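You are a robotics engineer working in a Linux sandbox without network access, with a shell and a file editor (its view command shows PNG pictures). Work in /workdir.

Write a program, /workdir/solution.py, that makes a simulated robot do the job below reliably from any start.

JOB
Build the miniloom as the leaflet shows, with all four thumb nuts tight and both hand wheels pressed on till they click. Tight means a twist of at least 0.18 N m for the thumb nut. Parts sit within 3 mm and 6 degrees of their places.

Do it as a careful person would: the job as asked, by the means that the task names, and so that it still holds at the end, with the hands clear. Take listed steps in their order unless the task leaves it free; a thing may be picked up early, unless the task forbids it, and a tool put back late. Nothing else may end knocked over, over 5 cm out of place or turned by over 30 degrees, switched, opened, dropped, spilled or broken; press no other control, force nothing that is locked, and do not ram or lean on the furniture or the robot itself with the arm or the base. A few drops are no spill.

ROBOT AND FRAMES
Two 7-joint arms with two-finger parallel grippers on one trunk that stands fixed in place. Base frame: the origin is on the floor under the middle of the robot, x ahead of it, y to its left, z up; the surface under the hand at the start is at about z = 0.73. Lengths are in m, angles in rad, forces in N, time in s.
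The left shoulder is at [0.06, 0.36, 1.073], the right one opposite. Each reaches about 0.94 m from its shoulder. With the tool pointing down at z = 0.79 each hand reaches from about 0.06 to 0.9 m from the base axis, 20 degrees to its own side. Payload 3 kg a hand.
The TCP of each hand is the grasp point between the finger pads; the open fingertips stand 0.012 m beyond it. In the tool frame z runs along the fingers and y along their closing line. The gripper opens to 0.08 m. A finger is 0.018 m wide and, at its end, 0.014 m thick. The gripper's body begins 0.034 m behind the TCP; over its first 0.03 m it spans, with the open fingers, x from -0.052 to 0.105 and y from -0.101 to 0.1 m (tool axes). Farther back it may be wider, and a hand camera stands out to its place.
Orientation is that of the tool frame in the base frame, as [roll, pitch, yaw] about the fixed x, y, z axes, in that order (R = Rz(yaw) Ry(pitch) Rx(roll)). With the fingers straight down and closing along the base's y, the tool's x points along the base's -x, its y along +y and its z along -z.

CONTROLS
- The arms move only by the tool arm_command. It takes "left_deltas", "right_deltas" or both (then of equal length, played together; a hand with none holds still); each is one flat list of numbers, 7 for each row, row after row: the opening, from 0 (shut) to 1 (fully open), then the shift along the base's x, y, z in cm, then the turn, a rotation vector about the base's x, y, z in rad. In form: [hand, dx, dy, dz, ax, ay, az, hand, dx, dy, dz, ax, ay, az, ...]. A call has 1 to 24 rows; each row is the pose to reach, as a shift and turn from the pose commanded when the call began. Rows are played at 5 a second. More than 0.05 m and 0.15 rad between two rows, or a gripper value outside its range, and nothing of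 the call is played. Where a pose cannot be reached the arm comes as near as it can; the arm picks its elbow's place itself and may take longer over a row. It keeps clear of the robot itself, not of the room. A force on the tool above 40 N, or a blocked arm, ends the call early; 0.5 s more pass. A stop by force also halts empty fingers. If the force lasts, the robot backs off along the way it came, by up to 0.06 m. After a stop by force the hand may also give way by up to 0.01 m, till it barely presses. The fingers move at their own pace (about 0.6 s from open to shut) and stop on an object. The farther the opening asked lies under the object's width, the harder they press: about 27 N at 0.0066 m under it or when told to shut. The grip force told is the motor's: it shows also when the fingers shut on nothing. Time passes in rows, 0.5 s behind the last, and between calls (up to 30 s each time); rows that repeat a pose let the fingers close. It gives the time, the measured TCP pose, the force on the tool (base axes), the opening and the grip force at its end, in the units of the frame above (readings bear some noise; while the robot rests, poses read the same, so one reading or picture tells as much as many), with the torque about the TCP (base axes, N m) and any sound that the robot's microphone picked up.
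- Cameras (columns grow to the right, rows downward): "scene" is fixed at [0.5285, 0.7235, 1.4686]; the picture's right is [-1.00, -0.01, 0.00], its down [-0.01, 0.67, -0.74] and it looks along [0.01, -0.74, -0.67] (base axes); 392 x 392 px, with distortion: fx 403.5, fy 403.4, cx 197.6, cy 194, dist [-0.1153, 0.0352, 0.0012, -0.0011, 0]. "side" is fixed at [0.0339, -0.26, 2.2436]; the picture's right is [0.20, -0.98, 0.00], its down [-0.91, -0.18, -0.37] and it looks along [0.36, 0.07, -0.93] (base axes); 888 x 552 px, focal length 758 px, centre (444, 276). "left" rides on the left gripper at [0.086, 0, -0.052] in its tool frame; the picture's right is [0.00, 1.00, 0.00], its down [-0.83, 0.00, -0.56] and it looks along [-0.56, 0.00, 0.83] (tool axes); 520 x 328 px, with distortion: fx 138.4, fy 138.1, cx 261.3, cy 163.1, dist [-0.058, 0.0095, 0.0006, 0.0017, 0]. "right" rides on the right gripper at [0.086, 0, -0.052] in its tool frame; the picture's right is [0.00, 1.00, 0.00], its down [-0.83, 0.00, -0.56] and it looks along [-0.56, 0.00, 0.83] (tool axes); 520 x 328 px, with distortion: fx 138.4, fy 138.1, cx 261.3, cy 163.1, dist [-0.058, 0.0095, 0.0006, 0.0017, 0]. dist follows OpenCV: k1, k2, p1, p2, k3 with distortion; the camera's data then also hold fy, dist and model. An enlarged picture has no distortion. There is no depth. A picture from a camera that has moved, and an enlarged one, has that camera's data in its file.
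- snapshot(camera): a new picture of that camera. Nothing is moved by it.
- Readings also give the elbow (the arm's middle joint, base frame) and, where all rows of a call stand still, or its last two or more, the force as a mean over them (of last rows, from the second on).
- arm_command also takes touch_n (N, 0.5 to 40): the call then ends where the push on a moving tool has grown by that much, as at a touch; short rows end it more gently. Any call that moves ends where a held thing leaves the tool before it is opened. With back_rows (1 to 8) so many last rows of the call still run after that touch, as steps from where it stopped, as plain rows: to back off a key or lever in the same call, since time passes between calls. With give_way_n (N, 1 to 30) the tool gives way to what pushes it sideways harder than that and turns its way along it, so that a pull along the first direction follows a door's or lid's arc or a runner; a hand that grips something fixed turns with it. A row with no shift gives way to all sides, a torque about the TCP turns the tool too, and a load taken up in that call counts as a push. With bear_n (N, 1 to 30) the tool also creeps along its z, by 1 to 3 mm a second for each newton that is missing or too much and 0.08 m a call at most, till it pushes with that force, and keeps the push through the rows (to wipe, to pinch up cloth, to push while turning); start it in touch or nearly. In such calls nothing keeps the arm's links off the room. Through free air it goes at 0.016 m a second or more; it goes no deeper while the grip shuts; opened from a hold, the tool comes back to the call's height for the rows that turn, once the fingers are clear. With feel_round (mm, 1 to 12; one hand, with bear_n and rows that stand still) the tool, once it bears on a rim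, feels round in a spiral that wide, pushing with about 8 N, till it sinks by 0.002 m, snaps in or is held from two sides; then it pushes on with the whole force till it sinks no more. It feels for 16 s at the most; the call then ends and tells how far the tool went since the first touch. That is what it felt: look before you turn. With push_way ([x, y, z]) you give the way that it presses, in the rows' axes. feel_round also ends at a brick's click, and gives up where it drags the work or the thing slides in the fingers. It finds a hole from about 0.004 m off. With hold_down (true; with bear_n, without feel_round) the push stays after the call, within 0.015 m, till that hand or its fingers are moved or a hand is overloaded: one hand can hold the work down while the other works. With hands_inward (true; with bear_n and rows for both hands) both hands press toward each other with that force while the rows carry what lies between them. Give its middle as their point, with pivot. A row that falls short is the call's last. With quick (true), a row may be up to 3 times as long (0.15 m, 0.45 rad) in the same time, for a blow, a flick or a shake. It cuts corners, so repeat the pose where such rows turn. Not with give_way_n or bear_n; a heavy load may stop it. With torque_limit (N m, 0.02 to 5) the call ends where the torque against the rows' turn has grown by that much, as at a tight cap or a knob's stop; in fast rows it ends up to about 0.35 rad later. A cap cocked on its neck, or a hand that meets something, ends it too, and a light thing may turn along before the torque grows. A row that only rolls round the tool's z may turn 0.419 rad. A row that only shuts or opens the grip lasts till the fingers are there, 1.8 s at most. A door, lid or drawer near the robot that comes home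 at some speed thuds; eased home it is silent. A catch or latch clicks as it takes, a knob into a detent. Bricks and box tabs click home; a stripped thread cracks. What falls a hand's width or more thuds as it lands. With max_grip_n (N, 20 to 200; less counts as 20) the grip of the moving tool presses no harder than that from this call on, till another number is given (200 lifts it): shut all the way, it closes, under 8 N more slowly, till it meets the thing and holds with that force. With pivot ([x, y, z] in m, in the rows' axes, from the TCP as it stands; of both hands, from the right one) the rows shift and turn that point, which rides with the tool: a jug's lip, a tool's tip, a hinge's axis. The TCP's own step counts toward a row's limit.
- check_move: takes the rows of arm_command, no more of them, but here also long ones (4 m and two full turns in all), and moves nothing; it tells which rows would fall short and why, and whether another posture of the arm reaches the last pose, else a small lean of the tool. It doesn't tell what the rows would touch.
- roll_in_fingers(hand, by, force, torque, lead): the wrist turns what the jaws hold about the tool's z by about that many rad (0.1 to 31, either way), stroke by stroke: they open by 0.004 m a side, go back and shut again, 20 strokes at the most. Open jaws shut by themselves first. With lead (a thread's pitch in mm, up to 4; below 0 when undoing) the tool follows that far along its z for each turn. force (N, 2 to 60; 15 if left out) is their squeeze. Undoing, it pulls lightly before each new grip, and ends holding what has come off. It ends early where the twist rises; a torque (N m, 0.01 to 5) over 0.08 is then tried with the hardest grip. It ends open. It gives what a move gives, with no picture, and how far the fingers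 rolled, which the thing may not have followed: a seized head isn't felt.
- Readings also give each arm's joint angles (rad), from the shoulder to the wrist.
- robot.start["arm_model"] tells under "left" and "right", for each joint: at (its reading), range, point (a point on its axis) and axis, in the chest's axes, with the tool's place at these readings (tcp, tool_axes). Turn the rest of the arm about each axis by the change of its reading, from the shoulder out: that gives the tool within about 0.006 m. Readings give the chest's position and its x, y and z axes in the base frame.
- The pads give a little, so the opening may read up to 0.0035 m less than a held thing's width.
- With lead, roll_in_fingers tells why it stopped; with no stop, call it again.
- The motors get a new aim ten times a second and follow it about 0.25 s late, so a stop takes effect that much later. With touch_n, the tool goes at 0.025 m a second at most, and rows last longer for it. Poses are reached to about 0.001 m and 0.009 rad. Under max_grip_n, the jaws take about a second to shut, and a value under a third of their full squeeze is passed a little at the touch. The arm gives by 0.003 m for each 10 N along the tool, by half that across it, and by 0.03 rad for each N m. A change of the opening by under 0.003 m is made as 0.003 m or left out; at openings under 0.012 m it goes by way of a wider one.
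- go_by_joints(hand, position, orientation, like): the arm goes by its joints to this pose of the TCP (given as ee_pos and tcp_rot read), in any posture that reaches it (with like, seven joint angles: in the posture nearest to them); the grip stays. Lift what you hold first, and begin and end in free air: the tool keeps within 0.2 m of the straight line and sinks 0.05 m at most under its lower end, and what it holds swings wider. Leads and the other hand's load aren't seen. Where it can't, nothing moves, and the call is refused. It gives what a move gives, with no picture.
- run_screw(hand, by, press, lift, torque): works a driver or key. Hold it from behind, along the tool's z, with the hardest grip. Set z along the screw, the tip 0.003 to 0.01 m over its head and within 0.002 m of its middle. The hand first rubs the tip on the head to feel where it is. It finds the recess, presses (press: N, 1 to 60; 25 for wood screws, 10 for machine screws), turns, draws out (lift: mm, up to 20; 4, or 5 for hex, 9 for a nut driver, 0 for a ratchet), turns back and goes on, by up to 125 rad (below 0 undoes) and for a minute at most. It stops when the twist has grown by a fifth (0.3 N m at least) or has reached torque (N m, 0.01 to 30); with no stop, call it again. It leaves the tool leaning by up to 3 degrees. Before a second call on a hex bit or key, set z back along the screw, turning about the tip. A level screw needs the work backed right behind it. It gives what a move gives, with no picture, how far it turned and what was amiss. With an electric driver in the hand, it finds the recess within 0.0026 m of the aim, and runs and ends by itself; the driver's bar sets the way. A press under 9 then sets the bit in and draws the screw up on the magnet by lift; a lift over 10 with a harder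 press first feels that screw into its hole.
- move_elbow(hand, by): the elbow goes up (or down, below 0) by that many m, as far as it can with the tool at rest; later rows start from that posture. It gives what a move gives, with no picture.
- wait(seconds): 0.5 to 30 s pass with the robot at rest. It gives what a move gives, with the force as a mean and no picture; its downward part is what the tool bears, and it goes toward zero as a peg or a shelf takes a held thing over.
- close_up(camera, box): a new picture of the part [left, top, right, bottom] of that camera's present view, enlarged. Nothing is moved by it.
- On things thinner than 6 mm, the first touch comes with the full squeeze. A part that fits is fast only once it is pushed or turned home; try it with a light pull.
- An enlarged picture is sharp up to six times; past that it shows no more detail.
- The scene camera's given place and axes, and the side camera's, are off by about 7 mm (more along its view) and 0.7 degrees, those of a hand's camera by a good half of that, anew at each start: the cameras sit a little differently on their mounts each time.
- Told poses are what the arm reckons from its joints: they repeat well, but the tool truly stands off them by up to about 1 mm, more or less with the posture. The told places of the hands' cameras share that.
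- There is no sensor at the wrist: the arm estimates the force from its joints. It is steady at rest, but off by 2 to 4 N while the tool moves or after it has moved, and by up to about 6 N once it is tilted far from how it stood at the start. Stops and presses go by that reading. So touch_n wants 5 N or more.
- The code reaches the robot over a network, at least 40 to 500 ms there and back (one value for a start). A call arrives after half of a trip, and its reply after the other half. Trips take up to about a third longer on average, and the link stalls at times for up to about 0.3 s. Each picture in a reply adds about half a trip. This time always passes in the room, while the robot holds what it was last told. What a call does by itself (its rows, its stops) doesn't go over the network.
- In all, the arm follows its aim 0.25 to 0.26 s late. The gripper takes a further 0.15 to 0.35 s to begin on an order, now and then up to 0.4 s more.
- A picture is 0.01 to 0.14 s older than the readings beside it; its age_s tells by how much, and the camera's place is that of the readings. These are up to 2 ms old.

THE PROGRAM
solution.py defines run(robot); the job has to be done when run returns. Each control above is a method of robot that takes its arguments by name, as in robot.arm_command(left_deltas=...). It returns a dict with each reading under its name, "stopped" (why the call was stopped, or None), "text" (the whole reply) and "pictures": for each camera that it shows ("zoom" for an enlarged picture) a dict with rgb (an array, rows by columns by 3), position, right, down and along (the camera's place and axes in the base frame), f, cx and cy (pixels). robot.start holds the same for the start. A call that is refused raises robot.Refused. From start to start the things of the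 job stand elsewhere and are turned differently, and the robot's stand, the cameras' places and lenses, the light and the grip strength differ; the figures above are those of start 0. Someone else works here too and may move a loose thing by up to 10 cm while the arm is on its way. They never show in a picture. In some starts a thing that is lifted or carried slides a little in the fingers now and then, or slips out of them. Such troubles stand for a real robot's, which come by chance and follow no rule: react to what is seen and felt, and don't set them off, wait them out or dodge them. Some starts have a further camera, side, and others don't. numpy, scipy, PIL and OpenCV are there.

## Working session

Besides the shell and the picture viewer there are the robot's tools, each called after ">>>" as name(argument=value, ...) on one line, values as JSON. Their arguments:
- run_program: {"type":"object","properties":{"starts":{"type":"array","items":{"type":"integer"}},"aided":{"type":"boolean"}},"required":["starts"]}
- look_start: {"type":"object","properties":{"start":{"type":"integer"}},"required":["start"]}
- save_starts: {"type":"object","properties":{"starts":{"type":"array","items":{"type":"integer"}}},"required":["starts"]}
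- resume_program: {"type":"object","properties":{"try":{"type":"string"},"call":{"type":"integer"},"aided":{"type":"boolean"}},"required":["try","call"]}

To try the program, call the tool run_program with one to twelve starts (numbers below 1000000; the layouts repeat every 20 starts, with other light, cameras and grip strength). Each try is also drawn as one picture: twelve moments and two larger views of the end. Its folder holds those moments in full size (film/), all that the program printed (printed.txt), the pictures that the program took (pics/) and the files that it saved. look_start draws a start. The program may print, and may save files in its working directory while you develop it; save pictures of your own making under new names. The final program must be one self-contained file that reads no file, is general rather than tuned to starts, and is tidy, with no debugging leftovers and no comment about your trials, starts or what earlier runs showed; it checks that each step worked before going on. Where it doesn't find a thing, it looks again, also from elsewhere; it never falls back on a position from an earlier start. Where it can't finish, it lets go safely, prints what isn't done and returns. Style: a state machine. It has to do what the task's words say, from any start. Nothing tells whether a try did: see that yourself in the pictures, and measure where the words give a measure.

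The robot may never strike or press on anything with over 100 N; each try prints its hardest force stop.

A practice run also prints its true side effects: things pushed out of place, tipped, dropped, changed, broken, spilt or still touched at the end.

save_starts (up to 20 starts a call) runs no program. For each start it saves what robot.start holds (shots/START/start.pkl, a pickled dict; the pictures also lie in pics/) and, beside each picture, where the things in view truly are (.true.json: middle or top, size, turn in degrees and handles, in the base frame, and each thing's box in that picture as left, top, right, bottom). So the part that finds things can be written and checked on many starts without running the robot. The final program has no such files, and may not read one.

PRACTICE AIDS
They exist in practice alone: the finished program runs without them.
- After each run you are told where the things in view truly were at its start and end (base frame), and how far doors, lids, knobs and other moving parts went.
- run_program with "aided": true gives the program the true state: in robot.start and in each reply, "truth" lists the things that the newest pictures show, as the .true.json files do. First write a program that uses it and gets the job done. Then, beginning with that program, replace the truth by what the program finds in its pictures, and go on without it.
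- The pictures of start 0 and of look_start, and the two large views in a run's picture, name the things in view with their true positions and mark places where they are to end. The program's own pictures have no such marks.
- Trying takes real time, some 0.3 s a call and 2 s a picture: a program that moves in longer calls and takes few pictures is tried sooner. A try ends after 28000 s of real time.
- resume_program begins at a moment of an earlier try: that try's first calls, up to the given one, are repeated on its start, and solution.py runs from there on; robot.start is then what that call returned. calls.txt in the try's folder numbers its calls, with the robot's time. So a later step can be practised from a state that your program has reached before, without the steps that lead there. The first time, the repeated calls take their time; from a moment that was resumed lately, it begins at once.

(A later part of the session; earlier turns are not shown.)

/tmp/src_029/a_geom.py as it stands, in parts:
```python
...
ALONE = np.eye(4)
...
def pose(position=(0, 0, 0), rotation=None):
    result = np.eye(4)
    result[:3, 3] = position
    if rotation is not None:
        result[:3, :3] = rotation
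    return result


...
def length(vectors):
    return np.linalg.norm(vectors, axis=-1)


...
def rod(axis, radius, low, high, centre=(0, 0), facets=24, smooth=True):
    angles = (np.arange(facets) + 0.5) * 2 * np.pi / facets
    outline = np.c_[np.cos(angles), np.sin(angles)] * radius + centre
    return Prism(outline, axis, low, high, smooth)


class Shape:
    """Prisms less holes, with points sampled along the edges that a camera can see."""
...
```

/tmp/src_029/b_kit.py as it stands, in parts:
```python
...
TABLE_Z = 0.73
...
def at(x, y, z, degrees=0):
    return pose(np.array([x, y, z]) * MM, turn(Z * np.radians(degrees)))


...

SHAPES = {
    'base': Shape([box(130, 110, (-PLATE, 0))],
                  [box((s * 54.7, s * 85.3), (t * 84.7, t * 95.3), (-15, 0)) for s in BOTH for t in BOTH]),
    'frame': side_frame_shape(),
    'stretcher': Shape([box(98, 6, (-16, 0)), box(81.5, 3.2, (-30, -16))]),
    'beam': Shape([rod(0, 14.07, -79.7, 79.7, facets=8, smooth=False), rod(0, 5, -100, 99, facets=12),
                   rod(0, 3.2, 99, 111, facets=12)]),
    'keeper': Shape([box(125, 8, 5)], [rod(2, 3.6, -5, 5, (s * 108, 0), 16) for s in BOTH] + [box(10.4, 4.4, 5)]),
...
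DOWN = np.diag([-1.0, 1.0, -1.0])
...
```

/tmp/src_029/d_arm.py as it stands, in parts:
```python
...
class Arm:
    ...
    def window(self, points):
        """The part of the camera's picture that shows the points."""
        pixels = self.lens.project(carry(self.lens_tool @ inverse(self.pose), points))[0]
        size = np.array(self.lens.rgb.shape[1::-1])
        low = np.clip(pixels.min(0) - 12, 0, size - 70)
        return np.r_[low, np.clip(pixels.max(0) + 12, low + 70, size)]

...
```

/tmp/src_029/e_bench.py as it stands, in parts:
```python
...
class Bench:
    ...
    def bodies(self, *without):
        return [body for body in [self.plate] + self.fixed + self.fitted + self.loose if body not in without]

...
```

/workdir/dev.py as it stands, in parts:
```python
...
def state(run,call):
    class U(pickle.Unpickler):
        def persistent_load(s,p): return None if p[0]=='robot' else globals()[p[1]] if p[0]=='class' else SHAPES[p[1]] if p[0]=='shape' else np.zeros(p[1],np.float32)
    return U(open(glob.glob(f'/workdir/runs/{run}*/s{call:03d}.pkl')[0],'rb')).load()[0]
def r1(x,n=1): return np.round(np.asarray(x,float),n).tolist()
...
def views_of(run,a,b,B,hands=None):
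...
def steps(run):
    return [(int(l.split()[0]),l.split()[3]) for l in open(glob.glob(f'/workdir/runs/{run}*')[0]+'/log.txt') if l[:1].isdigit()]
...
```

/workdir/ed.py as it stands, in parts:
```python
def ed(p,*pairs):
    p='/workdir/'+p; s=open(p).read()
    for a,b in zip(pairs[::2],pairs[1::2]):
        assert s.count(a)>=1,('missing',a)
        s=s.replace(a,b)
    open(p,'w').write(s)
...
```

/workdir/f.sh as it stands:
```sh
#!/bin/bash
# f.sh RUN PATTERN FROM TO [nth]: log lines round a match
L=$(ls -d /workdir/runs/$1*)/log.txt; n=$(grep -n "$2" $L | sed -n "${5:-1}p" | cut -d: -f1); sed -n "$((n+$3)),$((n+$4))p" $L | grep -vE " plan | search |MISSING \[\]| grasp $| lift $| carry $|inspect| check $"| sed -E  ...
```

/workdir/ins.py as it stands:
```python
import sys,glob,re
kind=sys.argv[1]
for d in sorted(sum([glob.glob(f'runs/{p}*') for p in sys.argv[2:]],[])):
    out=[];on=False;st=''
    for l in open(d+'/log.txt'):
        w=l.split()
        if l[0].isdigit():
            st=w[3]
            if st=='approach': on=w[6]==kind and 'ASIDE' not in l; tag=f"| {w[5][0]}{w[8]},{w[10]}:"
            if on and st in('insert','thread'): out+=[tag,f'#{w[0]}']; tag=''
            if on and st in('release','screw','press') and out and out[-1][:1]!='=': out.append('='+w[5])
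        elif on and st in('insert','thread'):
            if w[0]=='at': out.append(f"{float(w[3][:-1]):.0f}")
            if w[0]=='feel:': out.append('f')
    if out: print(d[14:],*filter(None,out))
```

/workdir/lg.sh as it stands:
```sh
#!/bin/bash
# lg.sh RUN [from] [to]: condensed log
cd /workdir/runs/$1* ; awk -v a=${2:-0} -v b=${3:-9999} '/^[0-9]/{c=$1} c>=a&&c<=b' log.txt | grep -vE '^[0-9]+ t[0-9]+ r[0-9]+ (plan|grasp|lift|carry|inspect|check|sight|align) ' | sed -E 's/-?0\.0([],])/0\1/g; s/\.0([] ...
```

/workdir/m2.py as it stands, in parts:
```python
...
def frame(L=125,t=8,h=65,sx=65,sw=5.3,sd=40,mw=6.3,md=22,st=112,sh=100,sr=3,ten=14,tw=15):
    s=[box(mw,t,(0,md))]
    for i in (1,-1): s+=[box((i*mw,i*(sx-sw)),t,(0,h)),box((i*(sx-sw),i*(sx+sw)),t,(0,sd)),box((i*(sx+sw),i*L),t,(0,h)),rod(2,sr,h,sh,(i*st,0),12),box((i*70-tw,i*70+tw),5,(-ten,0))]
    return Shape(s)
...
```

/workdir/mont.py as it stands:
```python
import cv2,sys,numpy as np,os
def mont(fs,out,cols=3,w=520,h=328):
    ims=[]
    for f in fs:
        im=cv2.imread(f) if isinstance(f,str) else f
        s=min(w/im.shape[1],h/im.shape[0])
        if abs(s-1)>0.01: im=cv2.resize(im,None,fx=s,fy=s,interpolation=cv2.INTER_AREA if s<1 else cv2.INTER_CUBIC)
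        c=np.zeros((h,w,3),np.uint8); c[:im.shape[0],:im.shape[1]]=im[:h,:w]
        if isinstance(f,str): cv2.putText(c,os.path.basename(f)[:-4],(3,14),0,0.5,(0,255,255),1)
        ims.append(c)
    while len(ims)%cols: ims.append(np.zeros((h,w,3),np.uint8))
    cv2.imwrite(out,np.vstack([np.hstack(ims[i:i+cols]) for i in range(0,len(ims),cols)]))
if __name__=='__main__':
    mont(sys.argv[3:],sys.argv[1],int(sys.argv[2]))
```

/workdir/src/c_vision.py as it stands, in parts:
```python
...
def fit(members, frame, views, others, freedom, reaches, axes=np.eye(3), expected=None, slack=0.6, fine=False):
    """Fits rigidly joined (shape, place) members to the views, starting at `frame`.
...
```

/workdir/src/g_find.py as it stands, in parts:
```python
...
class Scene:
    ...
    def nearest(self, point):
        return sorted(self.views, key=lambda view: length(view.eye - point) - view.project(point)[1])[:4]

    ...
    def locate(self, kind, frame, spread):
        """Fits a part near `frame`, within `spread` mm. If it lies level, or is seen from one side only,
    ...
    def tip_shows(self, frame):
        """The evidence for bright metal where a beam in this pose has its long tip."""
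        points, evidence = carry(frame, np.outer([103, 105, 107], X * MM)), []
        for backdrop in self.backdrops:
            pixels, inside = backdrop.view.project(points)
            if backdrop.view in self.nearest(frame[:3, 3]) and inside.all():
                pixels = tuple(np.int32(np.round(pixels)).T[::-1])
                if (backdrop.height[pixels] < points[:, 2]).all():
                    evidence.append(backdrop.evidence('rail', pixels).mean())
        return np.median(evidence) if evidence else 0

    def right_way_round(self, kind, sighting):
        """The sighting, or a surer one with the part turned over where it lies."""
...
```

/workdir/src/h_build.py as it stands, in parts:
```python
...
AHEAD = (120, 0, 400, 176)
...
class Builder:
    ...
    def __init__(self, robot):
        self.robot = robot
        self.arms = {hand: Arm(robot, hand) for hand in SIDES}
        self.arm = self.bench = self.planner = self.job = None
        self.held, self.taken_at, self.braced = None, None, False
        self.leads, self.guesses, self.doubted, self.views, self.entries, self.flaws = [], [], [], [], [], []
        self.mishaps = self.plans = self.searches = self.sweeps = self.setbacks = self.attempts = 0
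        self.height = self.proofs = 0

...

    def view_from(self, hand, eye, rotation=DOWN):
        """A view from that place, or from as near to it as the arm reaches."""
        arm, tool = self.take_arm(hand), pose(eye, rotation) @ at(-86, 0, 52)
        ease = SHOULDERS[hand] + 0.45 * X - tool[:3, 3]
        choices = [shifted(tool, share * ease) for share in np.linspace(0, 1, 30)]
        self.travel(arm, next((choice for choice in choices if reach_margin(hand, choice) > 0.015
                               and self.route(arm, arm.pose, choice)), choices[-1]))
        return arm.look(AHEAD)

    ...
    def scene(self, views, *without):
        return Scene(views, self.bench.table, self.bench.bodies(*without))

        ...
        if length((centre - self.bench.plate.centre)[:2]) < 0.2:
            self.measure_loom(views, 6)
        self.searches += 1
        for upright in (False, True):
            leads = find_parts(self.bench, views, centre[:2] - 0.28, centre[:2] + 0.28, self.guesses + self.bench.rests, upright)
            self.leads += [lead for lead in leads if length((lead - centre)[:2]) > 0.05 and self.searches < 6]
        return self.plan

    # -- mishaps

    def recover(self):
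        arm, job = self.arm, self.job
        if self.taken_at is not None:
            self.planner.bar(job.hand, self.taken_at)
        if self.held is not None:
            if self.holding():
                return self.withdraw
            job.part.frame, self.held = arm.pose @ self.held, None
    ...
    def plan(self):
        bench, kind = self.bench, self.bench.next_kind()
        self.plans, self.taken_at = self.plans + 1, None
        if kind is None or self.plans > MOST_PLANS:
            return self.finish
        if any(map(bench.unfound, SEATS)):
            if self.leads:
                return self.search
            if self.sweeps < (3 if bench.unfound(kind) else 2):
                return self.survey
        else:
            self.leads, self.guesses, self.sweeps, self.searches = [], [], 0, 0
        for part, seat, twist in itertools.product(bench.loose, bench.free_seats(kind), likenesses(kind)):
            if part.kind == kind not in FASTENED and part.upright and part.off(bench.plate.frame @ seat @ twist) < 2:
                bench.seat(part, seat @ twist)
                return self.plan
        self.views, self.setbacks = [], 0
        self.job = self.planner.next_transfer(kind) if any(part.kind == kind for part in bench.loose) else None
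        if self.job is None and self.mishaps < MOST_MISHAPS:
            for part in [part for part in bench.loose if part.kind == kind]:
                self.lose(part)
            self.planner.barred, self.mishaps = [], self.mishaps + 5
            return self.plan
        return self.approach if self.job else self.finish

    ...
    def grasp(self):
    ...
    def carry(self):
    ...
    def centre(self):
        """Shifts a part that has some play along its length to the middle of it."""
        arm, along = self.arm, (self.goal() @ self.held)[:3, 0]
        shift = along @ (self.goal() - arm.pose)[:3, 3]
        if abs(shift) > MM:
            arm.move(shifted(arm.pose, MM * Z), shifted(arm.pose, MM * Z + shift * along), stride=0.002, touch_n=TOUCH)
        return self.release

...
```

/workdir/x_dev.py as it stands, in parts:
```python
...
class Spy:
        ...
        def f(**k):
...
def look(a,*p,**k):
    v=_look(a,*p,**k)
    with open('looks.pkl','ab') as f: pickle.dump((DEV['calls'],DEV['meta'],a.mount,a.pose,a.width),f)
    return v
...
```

```bash
cd /workdir && sed -n '/^class Sighting/,/def tip_shows/p' src/g_find.py; cat > /tmp/b1.py <<'E'
from dev import *
import sys
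TIP=Shape([rod(0,3.2,99,111,facets=12)],spacing=1.2)
run=sys.argv[1]; S=steps(run); out=[]
for (c,n),(e,_) in zip(S,S[1:]):
    if n not in('inspect','check') or c>420: continue
    B=state(run,c)
    if B.job.kind!='beam': continue
    part=B.job.part; V=views_of(run,c,c+1,B); sc=B.scene(V,part); s=sc.locate('beam',part.frame,5)
    if s.sure<.45: continue
    fr=(s.frame,s.frame@at(0,0,0,180))
    t=[sc.tip_shows(f) for f in fr]
    q=[fit([(TIP,ALONE)],f,V,sc.known+[(SHAPES['beam'],f@at(0,0,0,180))],(1,1,.5,.1,.1,.1),(1.5,1)) for f in fr]
    out.append(f"{n[0]}({t[0]:.1f} {t[1]:.1f} q{q[0].quality:.1f} {q[1].quality:.1f})")
print(run[-7:],*out)
E
export OMP_NUM_THREADS=1; ls runs | grep -E '^0(29|33)' | timeout 550 xargs -P2 -n1 python3 /tmp/b1.py 2>&1 | sed 's/0\././g' | cut -c1-170
```

```text
class Sighting:
    """A part's pose as the pictures give it, and how sure that is (about 0 to 1)."""

    def __init__(self, found, support, allowance):
        self.frame, self.fit, self.support = found.frame, found, support
        self.sure = 0.5 * found.quality + 0.25 * found.weakest + 0.25 * support + allowance


class Scene:
    """Some views, and the bodies in them that are already known."""

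    def __init__(self, views, table, known):
        self.views, self.known = views, list(known)
        self.backdrops = [Backdrop(view, [table] + self.known) for view in views]

    def add(self, body):
        self.known.append(body)
        for backdrop in self.backdrops:
            backdrop.add(body)

    def nearest(self, point):
        return sorted(self.views, key=lambda view: length(view.eye - point) - view.project(point)[1])[:4]

    def support(self, kind, frame):
        """The mean evidence of the pixels that a part would take up."""
        views = self.nearest(frame[:3, 3])
        evidence = np.concatenate([backdrop.evidence(kind, backdrop.view.heights(SHAPES[kind], frame) > backdrop.height)
                                   for backdrop in self.backdrops if backdrop.view in views])
        return evidence.sum() / (len(evidence) + 100)

    def locate(self, kind, frame, spread):
        """Fits a part near `frame`, within `spread` mm. If it lies level, or is seen from one side only,
        just its place and turn on the table are fitted."""
        planar = np.abs(frame[2, :3]).max() > 0.9999 or len(self.views) < 3
        axes = np.eye(3) if planar else frame[:3, :3]
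        reach = np.ptp(carry(frame, SHAPES[kind].corners) @ axes, axis=0) / 2
        swing = np.degrees(1.5 * spread * MM / np.sqrt(reach @ reach - reach ** 2))
        freedom = np.r_[spread, spread, spread, swing] * ((1, 1, 0.1, 1e-3, 1e-3, 1) if planar else 1)
        found = fit([(SHAPES[kind], ALONE)], frame, self.nearest(frame[:3, 3]), self.known, freedom,
                    np.geomspace(0.8 * spread, 1.5, 5 if planar else 8), axes, slack=0.6 if len(self.views) < 3 else 1.2)
        collar_up = kind == 'nut' and found.frame[2, 2] < -0.9
        return Sighting(found, self.support(kind, found.frame), FAINT_EDGES * collar_up)

    def at_rest(self, kind, frame, spread):
        """A sighting near `frame`, laid flat if it nearly is. It is the less sure the more it floats or sinks in."""
        sighting = self.locate(kind, frame, spread)
        flat = settled(kind, sighting.frame)
        if length(flat[2] - sighting.frame[2]) > 0.03 or abs(flat[2, 3] - sighting.frame[2, 3]) > MM:
            sighting = self.locate(kind, flat, 3)
        sighting.frame = settled(kind, sighting.frame)
        skin = Body(kind, sighting.frame).skin
        gaps = [max(body.shape.distance(carry(inverse(body.frame), skin)).min(), 0) for body in self.known]
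        sighting.sure -= np.clip(0.05 * (abs(min(gaps + [skin[:, 2].min() - TABLE_Z])) / MM - 1.5), 0, 0.3)
        return sighting

    def tip_shows(self, frame):
start60 i(.8 -1.0 q1.0 .1) c(-.8 -1.0 q.7 .1) i(.9 .9 q.9 .0) c(.8 .4 q1.0 .3)
start61 i(.9 -1.0 q.7 .0) c(-.6 -.9 q.5 .0) i(.0 -.3 q.0 .1) c(.0 -.3 q.0 .0) i(.9 .6 q.6 .8) c(.9 .4 q1.0 .5)
start62 i(.9 .9 q.9 .2) c(.8 .2 q1.0 .0) i(.9 1.0 q1.0 .0) c(.9 .2 q1.0 .7)
start64 i(.8 .0 q.5 .0) c(-.1 .0 q.4 .0) i(.0 .1 q.0 .1) c(.0 .5 q.0 .0)
start65 i(.9 -1.0 q.8 .0) c(.4 -.9 q.8 .0) i(.8 .7 q.8 .0) c(.8 .4 q1.0 .8)
start66 i(.9 -1.0 q.5 .0) c(-.6 -.9 q.8 .0) i(.8 .0 q.5 .0) c(.9 .0 q1.0 .0) i(.9 .7 q.9 .2) c(.9 .3 q1.0 .3)
start67 i(.9 -1.0 q1.0 .0) c(-.6 -1.0 q.8 .0) i(.0 .3 q.0 .1) c(.0 .3 q.0 .0)
start68 i(.9 -1.0 q.7 .0) c(-.5 -1.0 q1.0 .0) i(.9 -1.0 q.6 .0) c(.9 -.4 q1.0 .0) i(.9 .8 q1.0 .1) c(.9 .4 q1.0 .5)
start74 i(.9 .0 q.8 .0) c(-.4 .0 q.5 .0) i(.0 -.3 q.0 .0) c(.0 -.0 q.0 .5)
start77 i(.9 -1.0 q.5 .1) c(-.4 -1.0 q.4 .0) i(.8 .5 q.9 .0) c(.9 1.0 q1.0 .0) i(.9 .8 q1.0 .0) c(.8 .5 q1.0 .0)
start78 i(.8 -1.0 q.6 .0) c(.8 -1.0 q1.0 .0) i(.8 1.0 q.7 .0) c(.9 .3 q1.0 .0)
start83 i(.8 -1.0 q.7 .1) c(-.3 -1.0 q.7 .1) i(.0 .4 q.0 .2) c(.0 .5 q.0 .1)
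tart101 i(.9 -1.0 q.8 .0) c(-.5 -.8 q.6 .0) i(.0 -.6 q.0 .0) c(.0 -.4 q.0 .0) i(.9 .5 q.8 .2) c(.9 .4 q1.0 .6)
tart103 i(.1 .7 q.1 .9) c(-.7 .4 q.2 .8) i(.0 .2 q.0 .0) c(.0 .5 q.0 .0)
tart107 i(.9 -1.0 q1.0 .0) c(-.4 -1.0 q1.0 .1) i(.0 .3 q.0 .1) c(.0 -.9 q.0 .4)
tart109 i(.9 -1.0 q.5 .0) c(-.5 -1.0 q.5 .0) i(.9 .2 q.8 .1) c(1.0 .4 q1.0 .0)
tart110 i(.9 .9 q.6 .2) c(.9 .2 q1.0 .0) i(.8 -1.0 q.6 .0) c(-.6 -1.0 q.9 .0)
tart111 i(1.0 -1.0 q.9 .0) c(.9 -1.0 q.6 .0) i(.8 .9 q1.0 .0) c(.9 .9 q1.0 .0) i(.9 .9 q.9 .2) c(.8 .4 q1.0 .5)
tart112 i(.9 -1.0 q.9 .0) c(-.4 -1.0 q.5 .0) i(.9 .7 q.9 .0) i(.9 1.0 q1.0 .0) c(.8 -.0 q1.0 .7)
tart113 i(.9 -1.0 q.7 .0) c(-.0 -.7 q1.0 .0) i(.8 1.0 q.9 .1) c(.9 .3 q1.0 .9)
tart115 i(.8 -1.0 q.8 .0) c(-.4 -1.0 q.6 .0) i(.8 -.2 q.5 .1) c(.9 -.2 q1.0 .2)
tart116 i(.9 -1.0 q.5 .0) c(-.1 -1.0 q.9 .0) i(.9 .6 q1.0 .1) c(.9 .3 q1.0 .4)
tart117 i(.9 -1.0 q.9 .0) c(-.5 -1.0 q.5 .0) i(.9 1.0 q1.0 .0) c(.9 1.0 q1.0 .0) i(.9 .9 q1.0 .1) c(.8 .9 q1.0 .0)
tart119 i(.9 -1.0 q.5 .0) c(-.4 -.6 q1.0 .0) i(.9 -.3 q.9 .0) c(.0 -.3 q.0 .3)
```

```bash
cd /workdir && cat > /tmp/ed2.py <<'E'
from ed import *
ed('src/b_kit.py',"SHAPES = {","BEAM_TIP = Shape([rod(0, 3.2, 99, 111, facets=12)], spacing=1.2)\nSHAPES = {",
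"rod(0, 5, -100, 99, facets=12),\n                   rod(0, 3.2, 99, 111, facets=12)]),","rod(0, 5, -100, 99, facets=12), *BEAM_TIP.solids]),")
ed('src/g_find.py','''        """The evidence for bright metal where a beam in this pose has its long tip."""''','''        """The evidence for bright metal, and for its outline, where a beam in this pose has its long tip."""
        outline = fit([(BEAM_TIP, ALONE)], frame, self.nearest(frame[:3, 3]),
                      self.known + [(SHAPES['beam'], frame @ at(0, 0, 0, 180))], (1, 1, 0.5, 0.1, 0.1, 0.1), (1.5, 1))''',
"        return np.median(evidence) if evidence else 0\n\n    def right","        return outline.quality + 0.5 * np.median(evidence or 0)\n\n    def right")
ed('src/h_build.py','def view_from(self, hand, eye, rotation=DOWN):','def view_from(self, hand, eye, rotation=DOWN, points=None):',
'''"""A view from that place, or from as near to it as the arm reaches."""''','''"""A view, of the points or of all that is below, from that place or from as near to it as the arm reaches."""''',
"return arm.look(AHEAD)","return arm.look(AHEAD if points is None else arm.window(points))",
"        self.leads, self.guesses, self.doubted, self.views, self.entries, self.flaws = [], [], [], [], [], []",
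"        self.leads, self.guesses, self.doubted, self.examined = [], [], [], []\n        self.views, self.entries, self.flaws = [], [], []",
'''    # -- mishaps
''','''    def examine_beam(self):
        """Looks closely at both ends of a beam, to be sure which has the long tip."""
        beam = self.examined[-1]
        views = [self.view_from('left' if beam.centre[1] > 0 else 'right', np.r_[beam.centre[:2] - (0.05, 0), TABLE_Z + 0.28],
                                points=carry(beam.frame, 1.25 * beam.shape.corners))]
        scene = self.scene(views, beam)
        sighting = scene.locate('beam', beam.frame, 5)
        if sighting.sure > 0.45:
            beam.frame = max((sighting.frame, sighting.frame @ at(0, 0, 0, 180)), key=scene.tip_shows)
        return self.plan

    # -- mishaps
''',
'''        self.views, self.setbacks = [], 0
''','''        for part in bench.loose:
            if part.kind == kind == 'beam' and part not in self.examined:
                self.examined.append(part)
                return self.examine_beam
        self.views, self.setbacks = [], 0
''')
E
python3 /tmp/ed2.py; sed -n '/^class Site/,/^class Transfer/p' src/f_plan.py | head -52; W=150 ./f.sh 033_start107 "approach == .* wheel" 0 60 1 | grep -v "loom\|held \[" | head -24;  grep "approach == .* wheel" runs/033_start107/log.txt | cut -c1-130 | sed -E 's/\.0([],])/\1/g; s/, / /g' | head -12
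```

```text
class Site:
    """A place where a part lies or may go, among other bodies. It rates the grasps there."""

    def __init__(self, kind, frame, bodies, part=None, seat=None):
        self.kind, self.frame, self.bodies, self.part, self.seat = kind, frame, bodies, part, seat
        self.known = {}

    def crowd(self):
        skins = [body.skin for body in self.bodies]
        points, owners = np.vstack(skins), np.repeat(np.arange(len(skins)), [len(skin) for skin in skins])
        near = length(points - self.frame[:3, 3]) < 0.25 + 0.6 * (points[:, 2] - TABLE_Z)
        near &= points[:, 2] > self.frame[2, 3] - 0.04
        return points[near], owners[near]

    def gaps(self, grasp):
        """For each body: how much room to spare it leaves the hand on its way in."""
        if grasp not in self.known:
            points, owners = self.crowd
            tool, gaps = self.frame @ grasp.tool, np.full(len(self.bodies), AMPLE_ROOM)
            out = 0.02 * way_out(self.kind, self.frame)
            for shift in (0 * out, out, out + 0.025 * way_in(tool)):
                x, y, z = local = tool[:3, :3].T @ (points - tool[:3, 3] - shift).T
                close = (np.abs(y) < 0.113) & (x > -0.073) & (x < 0.12) & (z < 0.02)
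                for shape, room, chosen in ((PALM, PALM_ROOM, close & (z < -0.023)),
                                            (fingers(grasp.width + 5), FINGER_ROOM, close & (np.abs(x) < 0.017))):
                    if chosen.any():
                        np.minimum.at(gaps, owners[chosen], shape.distance(local[:, chosen].T) - room)
                if gaps.min() < 0:
                    break
            self.known[grasp] = gaps
        return self.known[grasp]

    def strain(self, hand, grasp):
        """What the grasp costs here apart from the neighbours; infinite where it can't be made."""
        tool = self.frame @ grasp.tool
        margin = reach_margin(hand, tool)
        tilted = self.seat is not None and (abs(tool[2, 1]) > 0.05 or self.kind == 'nut' and abs(tool[2, 0]) > 0.05)
        bracing = self.seat is not None and self.kind == 'wheel' and hand == 'left'
        if margin < 0 or tilted or bracing or carry(tool, PALM.corners)[:, 2].min() < TABLE_Z + 2 * PALM_ROOM \
                or carry(tool, fingers(grasp.width + 5).corners)[:, 2].min() < TABLE_Z + 0.5 * MM:
            return np.inf
        return max(1 - margin / 0.03, 0) + 0.5 * length(tool[:3, 3] - SHOULDERS[hand])

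    def cost(self, hand, grasp):
        strain = self.strain(hand, grasp)
        gap = self.gaps(grasp).min() if strain < np.inf else -1
        return strain + 1 - gap / AMPLE_ROOM if gap >= 0 else np.inf

    def takes(self, holds, limit):
        return any(grasp.cost + self.cost(hand, grasp) < limit for grasp in holds if grasp.cost < limit for hand in SIDES)

702 t1402 approach == right wheel mid -6 pitch -30 cost 2.2 from [-155 377 11] to [65 -105 46] 
   check: right hand would fall short: row 5 (row 5: the arm would meet the robot's body; short by 0.034 m and 0.0 rad; no clear posture reaches the l
   reach: right hand out of reach approached as far as the arm can: row 1
   check: right hand would fall short: row 4 (row 4: the arm would meet the robot's body; short by 0.031 m and 0.0 rad; no clear posture reaches the l
708 t1410 approach == right wheel mid -5 pitch -37 cost 2.3 from [-156 377 11] to [65 -105 46] 
   check: right hand would fall short: row 4 (row 4: the arm would meet the robot's body; short by 0.016 m and 0.0 rad; no clear posture reaches the l
   check: right hand would fall short: row 4 (row 4: the arm would meet the robot's body; short by 0.019 m and 0.0 rad; no clear posture reaches the l
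713 t1412 approach == right wheel mid -6 pitch -29 cost 2.5 from [-155 377 11] to [65 -105 46] 
   locate wheel [0.58 0.92 -0.08] [-0.3 0.2 0 0 -0 3.2]
724 t1427 sight short -462.3 err [-220.1 0.6 -36 -4.6 172.8 8.9] F [-1.1 -0.4 0.4] w 40.9
   reach: right hand out of reach approached as far as the arm can: row 1
   reach: right hand out of reach approached as far as the arm can: row 1
731 t1440 brace short 34.5 err [-2 -0 1.4 4.8 0.8 -4.9] F [-1 -1.4 0.6] w 40.9
736 t1457 align short 34.5 err [-2 -0 1.4 4.8 0.8 -4.9] F [-1 -1.4 0.6] w 40.9
739 t1460 insert short 15.6 err [0.1 -0 1 -0.7 -4 5.1] F [-1.6 -2.4 -0.3] w 40.9 q [-0.5 0.5 0.9 2.5 0.9 0.2 -2.2]
740 t1463 press short -2.0 err [-0.3 0 -0.3 3.3 8.2 -1.9] F [-1 -4.3 -0.2] w 40.9
   heard: heard: snap
746 t1470 release short -5.1 err [0.6 -0 -0.2 1.3 6.5 -0.9] F [1.5 -0.8 2] w 40.9
751 t1478 approach == right wheel mid -6 pitch -29 cost 2.2 from [-156 377 11] to [-64 -103 46] 
   check: right hand would fall short: row 3 4 (row 3: the arm would meet the robot's body; short by 0.009 m and 0.0 rad; no clear posture reaches the
   check: right hand would fall short: row 3 4 (row 3: the arm would meet the robot's body; short by 0.011 m and 0.0 rad; no clear posture reaches the
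758 t1490 approach == right wheel mid -5 pitch -36 cost 2.4 from [-156 377 11] to [-64 -103 46] 
   check: right hand would fall short: row 3 4 (row 3: the arm would meet the robot's body; short by 0.009 m and 0.0 rad; no clear posture reaches the
   check: right hand would fall short: row 3 4 (row 3: the arm would meet the robot's body; short by 0.007 m and 0.0 rad; no clear posture reaches the
702 t1402 r2073 approach == right wheel mid -6 pitch -30 cost 2.2 from [-155 377 11] to [65 -105 46] 
708 t1410 r2076 approach == right wheel mid -5 pitch -37 cost 2.3 from [-156 377 11] to [65 -105 46] 
713 t1412 r2078 approach == right wheel mid -6 pitch -29 cost 2.5 from [-155 377 11] to [65 -105 46] 
751 t1478 r2234 approach == right wheel mid -6 pitch -29 cost 2.2 from [-156 377 11] to [-64 -103 46] 
758 t1490 r2239 approach == right wheel mid -5 pitch -36 cost 2.4 from [-156 377 11] to [-64 -103 46] 
763 t1493 r2240 approach == right wheel mid -6 pitch -29 cost 2.4 from [-156 377 11] to [-64 -103 46] 
822 t1604 r2314 approach == right wheel mid -5 pitch -37 cost 2.7 from [-154 -391 11] to [-64 -103 46] 
842 t1645 r2347 approach == right wheel mid 3 pitch 52 cost 4.4 from [-155 -390 11] to [-64 -103 46] 
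848 t1656 r2353 approach == right wheel mid 1 pitch 60 cost 4.6 from [-155 -390 11] to [-64 -103 46] 
853 t1659 r2355 approach == right wheel mid 5 pitch 37 cost 4.7 from [-155 -390 11] to [-64 -103 46] 
872 t1689 r2379 approach == right wheel mid 4 pitch 44 cost 4.8 from [-155 -392 11] to [-64 -103 46] 
887 t1712 r2392 approach == right wheel mid -6 pitch -29 cost 2.9 from [-155 -392 11] to [-64 -103 46] 
```

```bash
cd /workdir && W=190 ./lg.sh 033_start107 763 860 | grep -v "loom\|held \[\|locate\|reach: " | head -44; grep -E "^(77[0-9]|78[0-9]) " runs/033_start107/log.txt | cut -c1-140 | head; grep -n "def way_out" -A14 src/f_plan.py
```

```text
763 t1493 r2240 approach == right wheel mid -6 pitch -29 cost 2.4 from [-156 377 11] to [-64 -103 46] 
770 t1498 r2244 search 
   MISSING ['wheel'] 0
782 t1520 r2260 survey 
   cand wheel False [0.7 0.73 0.67] [251 -426 761] [0 0 1]
   cand wheel False [0.71 0.75 0.67] [251 -425 762] [0 0 1]
   cand wheel False [0.51 0.68 0.11] [256 -435 790] [-0.71 0 0.71]
   cand wheel False [0.71 0.74 0.67] [251 -425 762] [0 0 1]
   cand wheel False [0.7 0.73 0.67] [251 -426 761] [0 0 1]
   MISSING [] 0
810 t1569 r2294 approach == right heddle mid -25 pitch 0 cost 1.6 from [-55 -403 65] to [60 -403 65] ASIDE
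818 t1596 r2306 slide short 0.0 err [-116.4 0.5 0 4.6 -5 -15.4] F [-1.1 -1.3 0.8] w 7.6
819 t1600 r2311 release short 0.5 err [1.1 -0.6 0 5.6 2 -13.4] F [-0.9 -2.7 2.8] w 7.6
822 t1604 r2314 approach == right wheel mid -5 pitch -37 cost 2.7 from [-154 -391 11] to [-64 -103 46] 
833 t1622 r2325 recover  q [-1.2 0.2 0.5 2.9 0.7 0.6 -3]
833 t1622 r2325 withdraw 
833 t1622 r2325 recover  q [-1.2 0.2 0.5 2.9 0.7 0.6 -3]
833 t1622 r2325 withdraw 
836 t1628 r2330 set_down short 39.9 err [0.2 0 -0.3 -1.8 2.9 -2.3] F [-1.3 -1.5 0.8] w 41.3
   stop: stopped in row 10 (right hand): touch
      at [0 -8.4 0.9]
   stop: stopped in row 3 (right hand): it sank and bears again or is held from two sides; the commanded pose is now t
   feel: the right tool went since the first touch: [-0.0003 0.0002 0.0009] | stopped in row 3 (right hand): it sank and bears again or is held from two sides; the commanded pose is now the 
      at [-0.4 0.4 2]
839 t1641 r2344 release short -0.4 err [-0.4 0 2 -3 -2.9 -0.5] F [-0.5 -3.8 -0.5] w 41.3
842 t1645 r2347 approach == right wheel mid 3 pitch 52 cost 4.4 from [-155 -390 11] to [-64 -103 46] 
848 t1656 r2353 approach == right wheel mid 1 pitch 60 cost 4.6 from [-155 -390 11] to [-64 -103 46] 
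853 t1659 r2355 approach == right wheel mid 5 pitch 37 cost 4.7 from [-155 -390 11] to [-64 -103 46] 
770 t1498 r2244 plan 
770 t1498 r2244 search 
782 t1520 r2260 plan 
782 t1520 r2260 survey 
146:def way_out(kind, frame):
147-    """The direction in which a part leaves its seat or rest."""
148-    return frame[:3, 0] if kind == 'wheel' and abs(frame[2, 0]) < 0.2 and frame[2, 3] > TABLE_Z + 0.026 else Z
149-
150-
151-def way_in(tool):
152-    """The most nearly upward direction in which the fingers slide along what is between them."""
153-    return unit(Z - tool[2, 1] * tool[:3, 1])
154-
155-
156-class Site:
157-    """A place where a part lies or may go, among other bodies. It rates the grasps there."""
158-
159-    def __init__(self, kind, frame, bodies, part=None, seat=None):
160-        self.kind, self.frame, self.bodies, self.part, self.seat = kind, frame, bodies, part, seat
```

```bash
cd /workdir; export W=170; ./f.sh 033_start107 "at 76 N" -16 3; echo; ./f.sh 033_start116 "at 54 N" -14 4; echo;  ./f.sh 033_start101 "at 51 N" -14 10; echo; ./f.sh 033_start101 "was blocked" -6 3
```

```text
   reach: left hand out of reach approached as far as the arm can: row 1
   reach: right hand out of reach approached as far as the arm can: row 1
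1155 t2167 approach == right wheel mid 1 pitch 60 cost 5.9 from [-155 -391 10] to [-64 -103 46] 
   reach: right hand out of reach approached as far as the arm can: row 1
1159 t2178 approach == right wheel mid 4 pitch 41 cost 6.6 from [-155 -391 10] to [-64 -103 46] 
1164 t2182 approach == right wheel mid -3 pitch 48 cost 6.1 from [-155 -391 10] to [-92 -452 -2] ASIDE
   locate wheel [0.86 0.91 0.85] [-0 -1 -0 -0 0 9.8]
   stop: stopped in row 3 (right hand): the force on the tool passed its limit at 76 N (the readings are from after the
      at [-63 76.1 25.4]
1177 t2206 finish short 25.4 err [-63 76.1 0 -1.1 -1463.3 2772.6] F [-0.3 -5 1.6] w 29.7
   stop: stopped in row 2 (right hand): touch

   reach: right hand out of reach approached as far as the arm can: row 1
   cand wheel False [0.85 0.89 0.76] [450 -479 761] [-0 0 1]
743 t1425 approach == right wheel mid -5 pitch -37 cost 2.0 from [-156 -394 11] to [68 -104 46] 
   reach: right hand out of reach approached as far as the arm can: row 1
   locate wheel [0.69 0.74 0.56] [-0 -2.6 0.1 0 0 7.7]
756 t1454 sight short 261.6 err [-225.4 0.3 -36.1 -1.3 -16.2 -3089.5] F [7.1 -18.1 2.6] w 40.8
   reach: right hand out of reach approached as far as the arm can: row 1
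   stop: stopped in row 2 (right hand): the force on the tool passed its limit at 54 N (the readings are from after the
      at [-224.5 -257.2 -23.8]
758 t1457 recover  q [1.1 0.7 -1 2.7 -0.2 0.1 2]

   reach: right hand out of reach approached as far as the arm can: row 1
   reach: right hand out of reach approached as far as the arm can: row 1
   cand wheel False [0.83 0.86 0.78] [450 -429 761] [-0 0 1]
813 t1736 approach == right wheel mid -5 pitch -37 cost 2.3 from [-155 -395 11] to [64 -106 46] 
   reach: right hand out of reach approached as far as the arm can: row 1
   locate wheel [0.83 0.85 0.81] [0.5 -1.6 -0 0 0 9.4]
826 t1770 sight short 261.9 err [-219.5 0.9 -36 7.3 -11.7 -3100.3] F [1.8 -20.2 0] w 40.9
   reach: right hand out of reach approached as far as the arm can: row 1
   stop: stopped in row 2 (right hand): the force on the tool passed its limit at 51 N (the readings are from after the
      at [-219.7 -256.1 -25.6]
828 t1773 recover  q [1.3 0.7 -1 2.7 -0.1 0.2 2]
   reach: right hand out of reach approached as far as the arm can: row 1
   cand wheel False [0.89 0.93 0.79] [450 -428 761] [-0 -0 1]
841 t1799 approach == right wheel mid -6 pitch -29 cost 2.3 from [-155 -394 11] to [64 -106 46] 
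   reach: right hand out of reach approached as far as the arm can: row 1

   locate heddle [0.71 0.93 0.85] [0.9 1.4 0 0 0 9.1]
955 t2040 approach == right block mid 23 pitch -45 cost 3.8 from [-156 -508 -12] to [-92 -302 -11] ASIDE
   locate block [0.96 0.98 0.97] [1.2 -0.6 -0.3 0 0 1]
   stop: stopped in row 3 (right hand): the arm was blocked; the commanded pose is now the measured one
962 t2054 recover  q [-0.4 0.5 -0.3 2.2 0.7 1.2 0.3]
963 t2056 approach == right block mid 31 pitch -45 cost 4.1 from [-155 -509 -12] to [-92 -302 -11] ASIDE
```

```bash
cd /workdir && awk '/^[0-9]/{c=$1} c>=955&&c<=962' runs/033_start101/log.txt | cut -c1-150; grep -E "^ *(959|960|961|962) " runs/033_start101/calls.txt | cut -c1-200; python3 - <<'E'
from dev import *
B=state('033_start101',962); print(r1(B.arm.pose,3), r1(B.job.part.frame@B.job.grasp.tool,3), B.arm.force)
for b in B.bench.bodies():
    if length(b.centre-B.arm.pose[:3,3])<.25: print(b.kind,r1(b.centre,3),r1(b.frame[2,:3],2),r1(b.frame[:3,0],2))
E
```

```text
955 t2040 r2834 plan 
955 t2040 r2838 approach == right block mid 23 pitch -45 cost 3.8 from [-156.0, -508.0, -12.0] to [-92.0, -302.0, -11.0] ASIDE
959 t2052 r2842 inspect  q [-0.4, 0.5, -0.3, 2.2, 0.7, 1.2, 0.3]
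   locate block [0.96, 0.98, 0.97] [1.2, -0.6, -0.3, 0.0, 0.0, 1.0]
961 t2052 r2843 grasp 
   stop: stopped in row 3 (right hand): the arm was blocked; the commanded pose is now the measured one
962 t2054 r2844 recover  q [-0.4, 0.5, -0.3, 2.2, 0.7, 1.2, 0.3]
959 2051.5 s arm_command
960 2051.8 s close_up
961 2052.4 s close_up
962 2054.1 s arm_command
[[0.003, 1.0, 0.004, 0.449], [0.708, -0.005, 0.706, -0.584], [0.706, 0.0, -0.708, 0.812], [0.0, 0.0, 0.0, 1.0]] [[0.002, 1.0, 0.002, 0.45], [0.707, -0.003, 0.707, -0.584], [0.707, -0.0, -0.707, 0.746], [0.0, 0.0, 0.0, 1.0]] [0.  0.1 1.2]
heddle rest [0.63, -0.438, 0.73] [0.0, 0.0, 1.0] [1.0, 0.0, 0.0]
wheel rest [0.45, -0.41, 0.73] [0.0, 0.0, 1.0] [1.0, 0.0, 0.0]
wheel [0.445, -0.454, 0.743] [-1.0, 0.0, -0.0] [-0.0, 0.0, -1.0]
block [0.45, -0.544, 0.738] [0.0, -1.0, -0.0] [-1.0, 0.0, 0.0]
```

```bash
cd /workdir && export W=130; for k in keeper rail heddle; do echo $k; python3 ins.py $k 033 | cut -c1-200; done; ./f.sh 033_start111 " retry" -4 42 | grep -v "loom\|stop:"
```

```text
keeper
101 | r-30,0: #182 1 =0.8 | l-30,0: #205 =-0.1
103 | l-30,0: #217 0 =0.1 | l-90,0: #283 -1 =-0.8
107 | l-45,0: #192 =-0.9 | r-30,0: #216 0 =0.4
109 | l-30,0: #183 =-0.1 | r-30,0: #207 0 =0.2
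110 | l-30,0: #167 =0.3 | r-45,0: #215 0 =0.2
111 | l-30,0: #186 =0.1 | r-30,0: #211 #218 #225 #232 =19.2 | r-30,0: #281 1 =0.7
112 | r-30,0: #203 0 =0.5 | l-90,0: #225 0 =0.0
113 | l-30,0: #184 =0.2 | r-30,0: #208 =0.8
115 | l-30,0: #185 0 =0.4 | r-59,-12: #210 0 =0.4
116 | l-30,0: #169 =0.5 | r-60,0: #195 =-0.1
117 | r-30,0: #214 0 =0.4 | l-90,0: #237 =-0.1
119 | l-30,0: #181 =0.1 | r-30,0: #203 1 =1.0
rail
101 | l-28,0: #226 =0.4 | r-28,0: #250 =-0.5
103 | l-12,0: #303 =-0.3 | r-12,0: #327 =-0.6
107 | l-12,0: #238 -0 =-0.0 | r-60,0: #263 =-0.1
109 | r-12,0: #228 =-0.3 | l-12,0: #251 =-0.5
110 | l-12,0: #238 =0.1 | r-59,-12: #263 =-0.4
111 | r-12,0: #303 =-0.7 | l-11,-25: #346 =-0.2
112 | l-12,0: #247 =0.0 | r-12,0: #270 =-1.1
113 | l-12,0: #232 =-0.4 | r-12,0: #255 =-0.6
115 | l-12,0: #234 0 =0.0 | r60,0: #256 #263 =-0.5
116 | l-12,0: #220 0 =0.2 | r-44,0: #242 =-0.6
117 | r-12,0: #261 =-1.0 | l-73,-12: #309 =-0.4
119 | l-12,0: #225 =-0.1 | r-12,0: #248 =-0.8
heddle
101 | r-25,0: #1125 #1130 3 =2.7
109 | r-25,0: #741 #746 3 =3.5
110 | r-25,0: #778 #783 2 =1.5
111 | r-25,0: #866 27 f 4 =5.3
112 | r-25,0: #756 #761 2 =2.2
113 | r-25,0: #765 #770 2 =2.2
115 | r-25,0: #908 #913 18 f =1.3
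116 | r-25,0: #1000 #1005 2 =1.9
117 | r-25,0: #789 #794 2 =1.8
119 | r-25,0: #818 #823 3 =2.7
   held [0.77 0.12] 170 [0 -0.1 0.2 -0 0.6 2]
211 t443 thread short 37.8 err [-0 0.3 0 -7.4 4.5 -2.6] F [2 -2.4 -0.5] w 15.4 q [0.4 0.5 -0.1 2 0.1 0.7 0.3]
   held [0.76 0.09] 170 [-2.5 0.2 1.1 0.1 47 3.6]
213 t449 retry short 30.3 err [3.6 0.4 0 0.8 48.5 2.9] F [2.9 -2.5 1.1] w 15.4
   held [0.75 0.08] 189 [-0.1 -0.1 -0.1 0.1 -0 1.1]
215 t451 align short 44.2 err [3.5 -0 0 0.9 47.4 -5.5] F [3.2 -1.6 -1.2] w 15.4
   held [0.78 0.1] 182 [0.1 -0.2 -0.1 0 0.4 -1.1]
218 t457 thread short 37.2 err [0.1 0.3 0 2.3 -1.8 3] F [1.2 -2.6 -0.2] w 15.4 q [0.4 0.4 -0.1 2.1 0.1 0.6 0.3]
   held [0.75 0.06] 177 [0.1 0.2 0.1 -0 16.9 -1.2]
220 t462 retry short 31.4 err [-0.6 0.6 0 -4.9 27.1 0.7] F [1.1 -0.8 3.2] w 15.4
   held [0.72 0.06] 202 [0 0 0.1 0 6.6 0.6]
222 t465 align short 43.4 err [0.1 -0.2 0 -4.8 28.5 2.1] F [2 -2.3 -2] w 15.4
   held [0.75 0.06] 186 [2.5 -0.1 0.7 0.1 10.5 1.4]
225 t471 thread short 37.1 err [-0.4 -0.2 0 2.1 -0.7 0.4] F [1.9 -3.1 0.3] w 15.4 q [0.5 0.4 -0.1 2.1 0.1 0.6 0.3]
   held [0.73 0.07] 199 [-8 0.1 1 -0.2 29 -2.6]
227 t476 retry short 31.4 err [9.1 -0.4 0 -8.9 33.4 -3.1] F [4.3 -4.4 3.1] w 15.4
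   held [0.66 0.11] 242 [-0.1 -0 -0.1 -0 -1.1 -0.3]
229 t479 align short 43.8 err [8.1 -0.3 -0 -6.6 27.5 5.2] F [1.7 -3.5 -0.4] w 15.4
   held [0.73 0.08] 203 [-0.1 0.2 -0.1 -0 1.1 0.3]
232 t485 thread short 38.0 err [0.5 -0.3 0 2.3 -1.4 -0.8] F [2.2 -2.3 -3] w 15.4 q [0.5 0.4 -0.1 2.1 0 0.5 0.3]
   held [0.69 0.07] 192 [0.2 -0.1 0.1 0.1 19.9 -0.3]
234 t490 retry short 31.5 err [-0.2 0 0 -4.8 29.6 -2.2] F [5 -1.1 2.8] w 15.4
   held [0.77 0.52] 195 [-10.3 -1.4 -6.7 2.5 190 -14.3]
236 t493 recover  q [0.5 0.4 -0.1 2.1 0 0.5 0.3]
236 t493 withdraw 
239 t506 set_down short 40.5 err [-0.6 0.3 0 -4.9 -5.2 5] F [2.4 -1 0.8] w 15.4
   held [0.83 0.79] 174 [0.3 1.3 -1.9 -2.1 73.3 -18.7]
      at [0.6 0.1 22.2]
241 t510 recover  q [-0.1 1 0.2 1.4 -0.2 1.2 -2.9]
241 t510 withdraw 
245 t525 set_down short 40.4 err [0 -0 0 4.5 1.5 -6.2] F [1.8 -1.7 -0.8] w 15.7
   held [0.89 0.76] 188 [2.3 1 14.8 -1 189 -5.4]
      at [0.5 -0.2 23.2]
```

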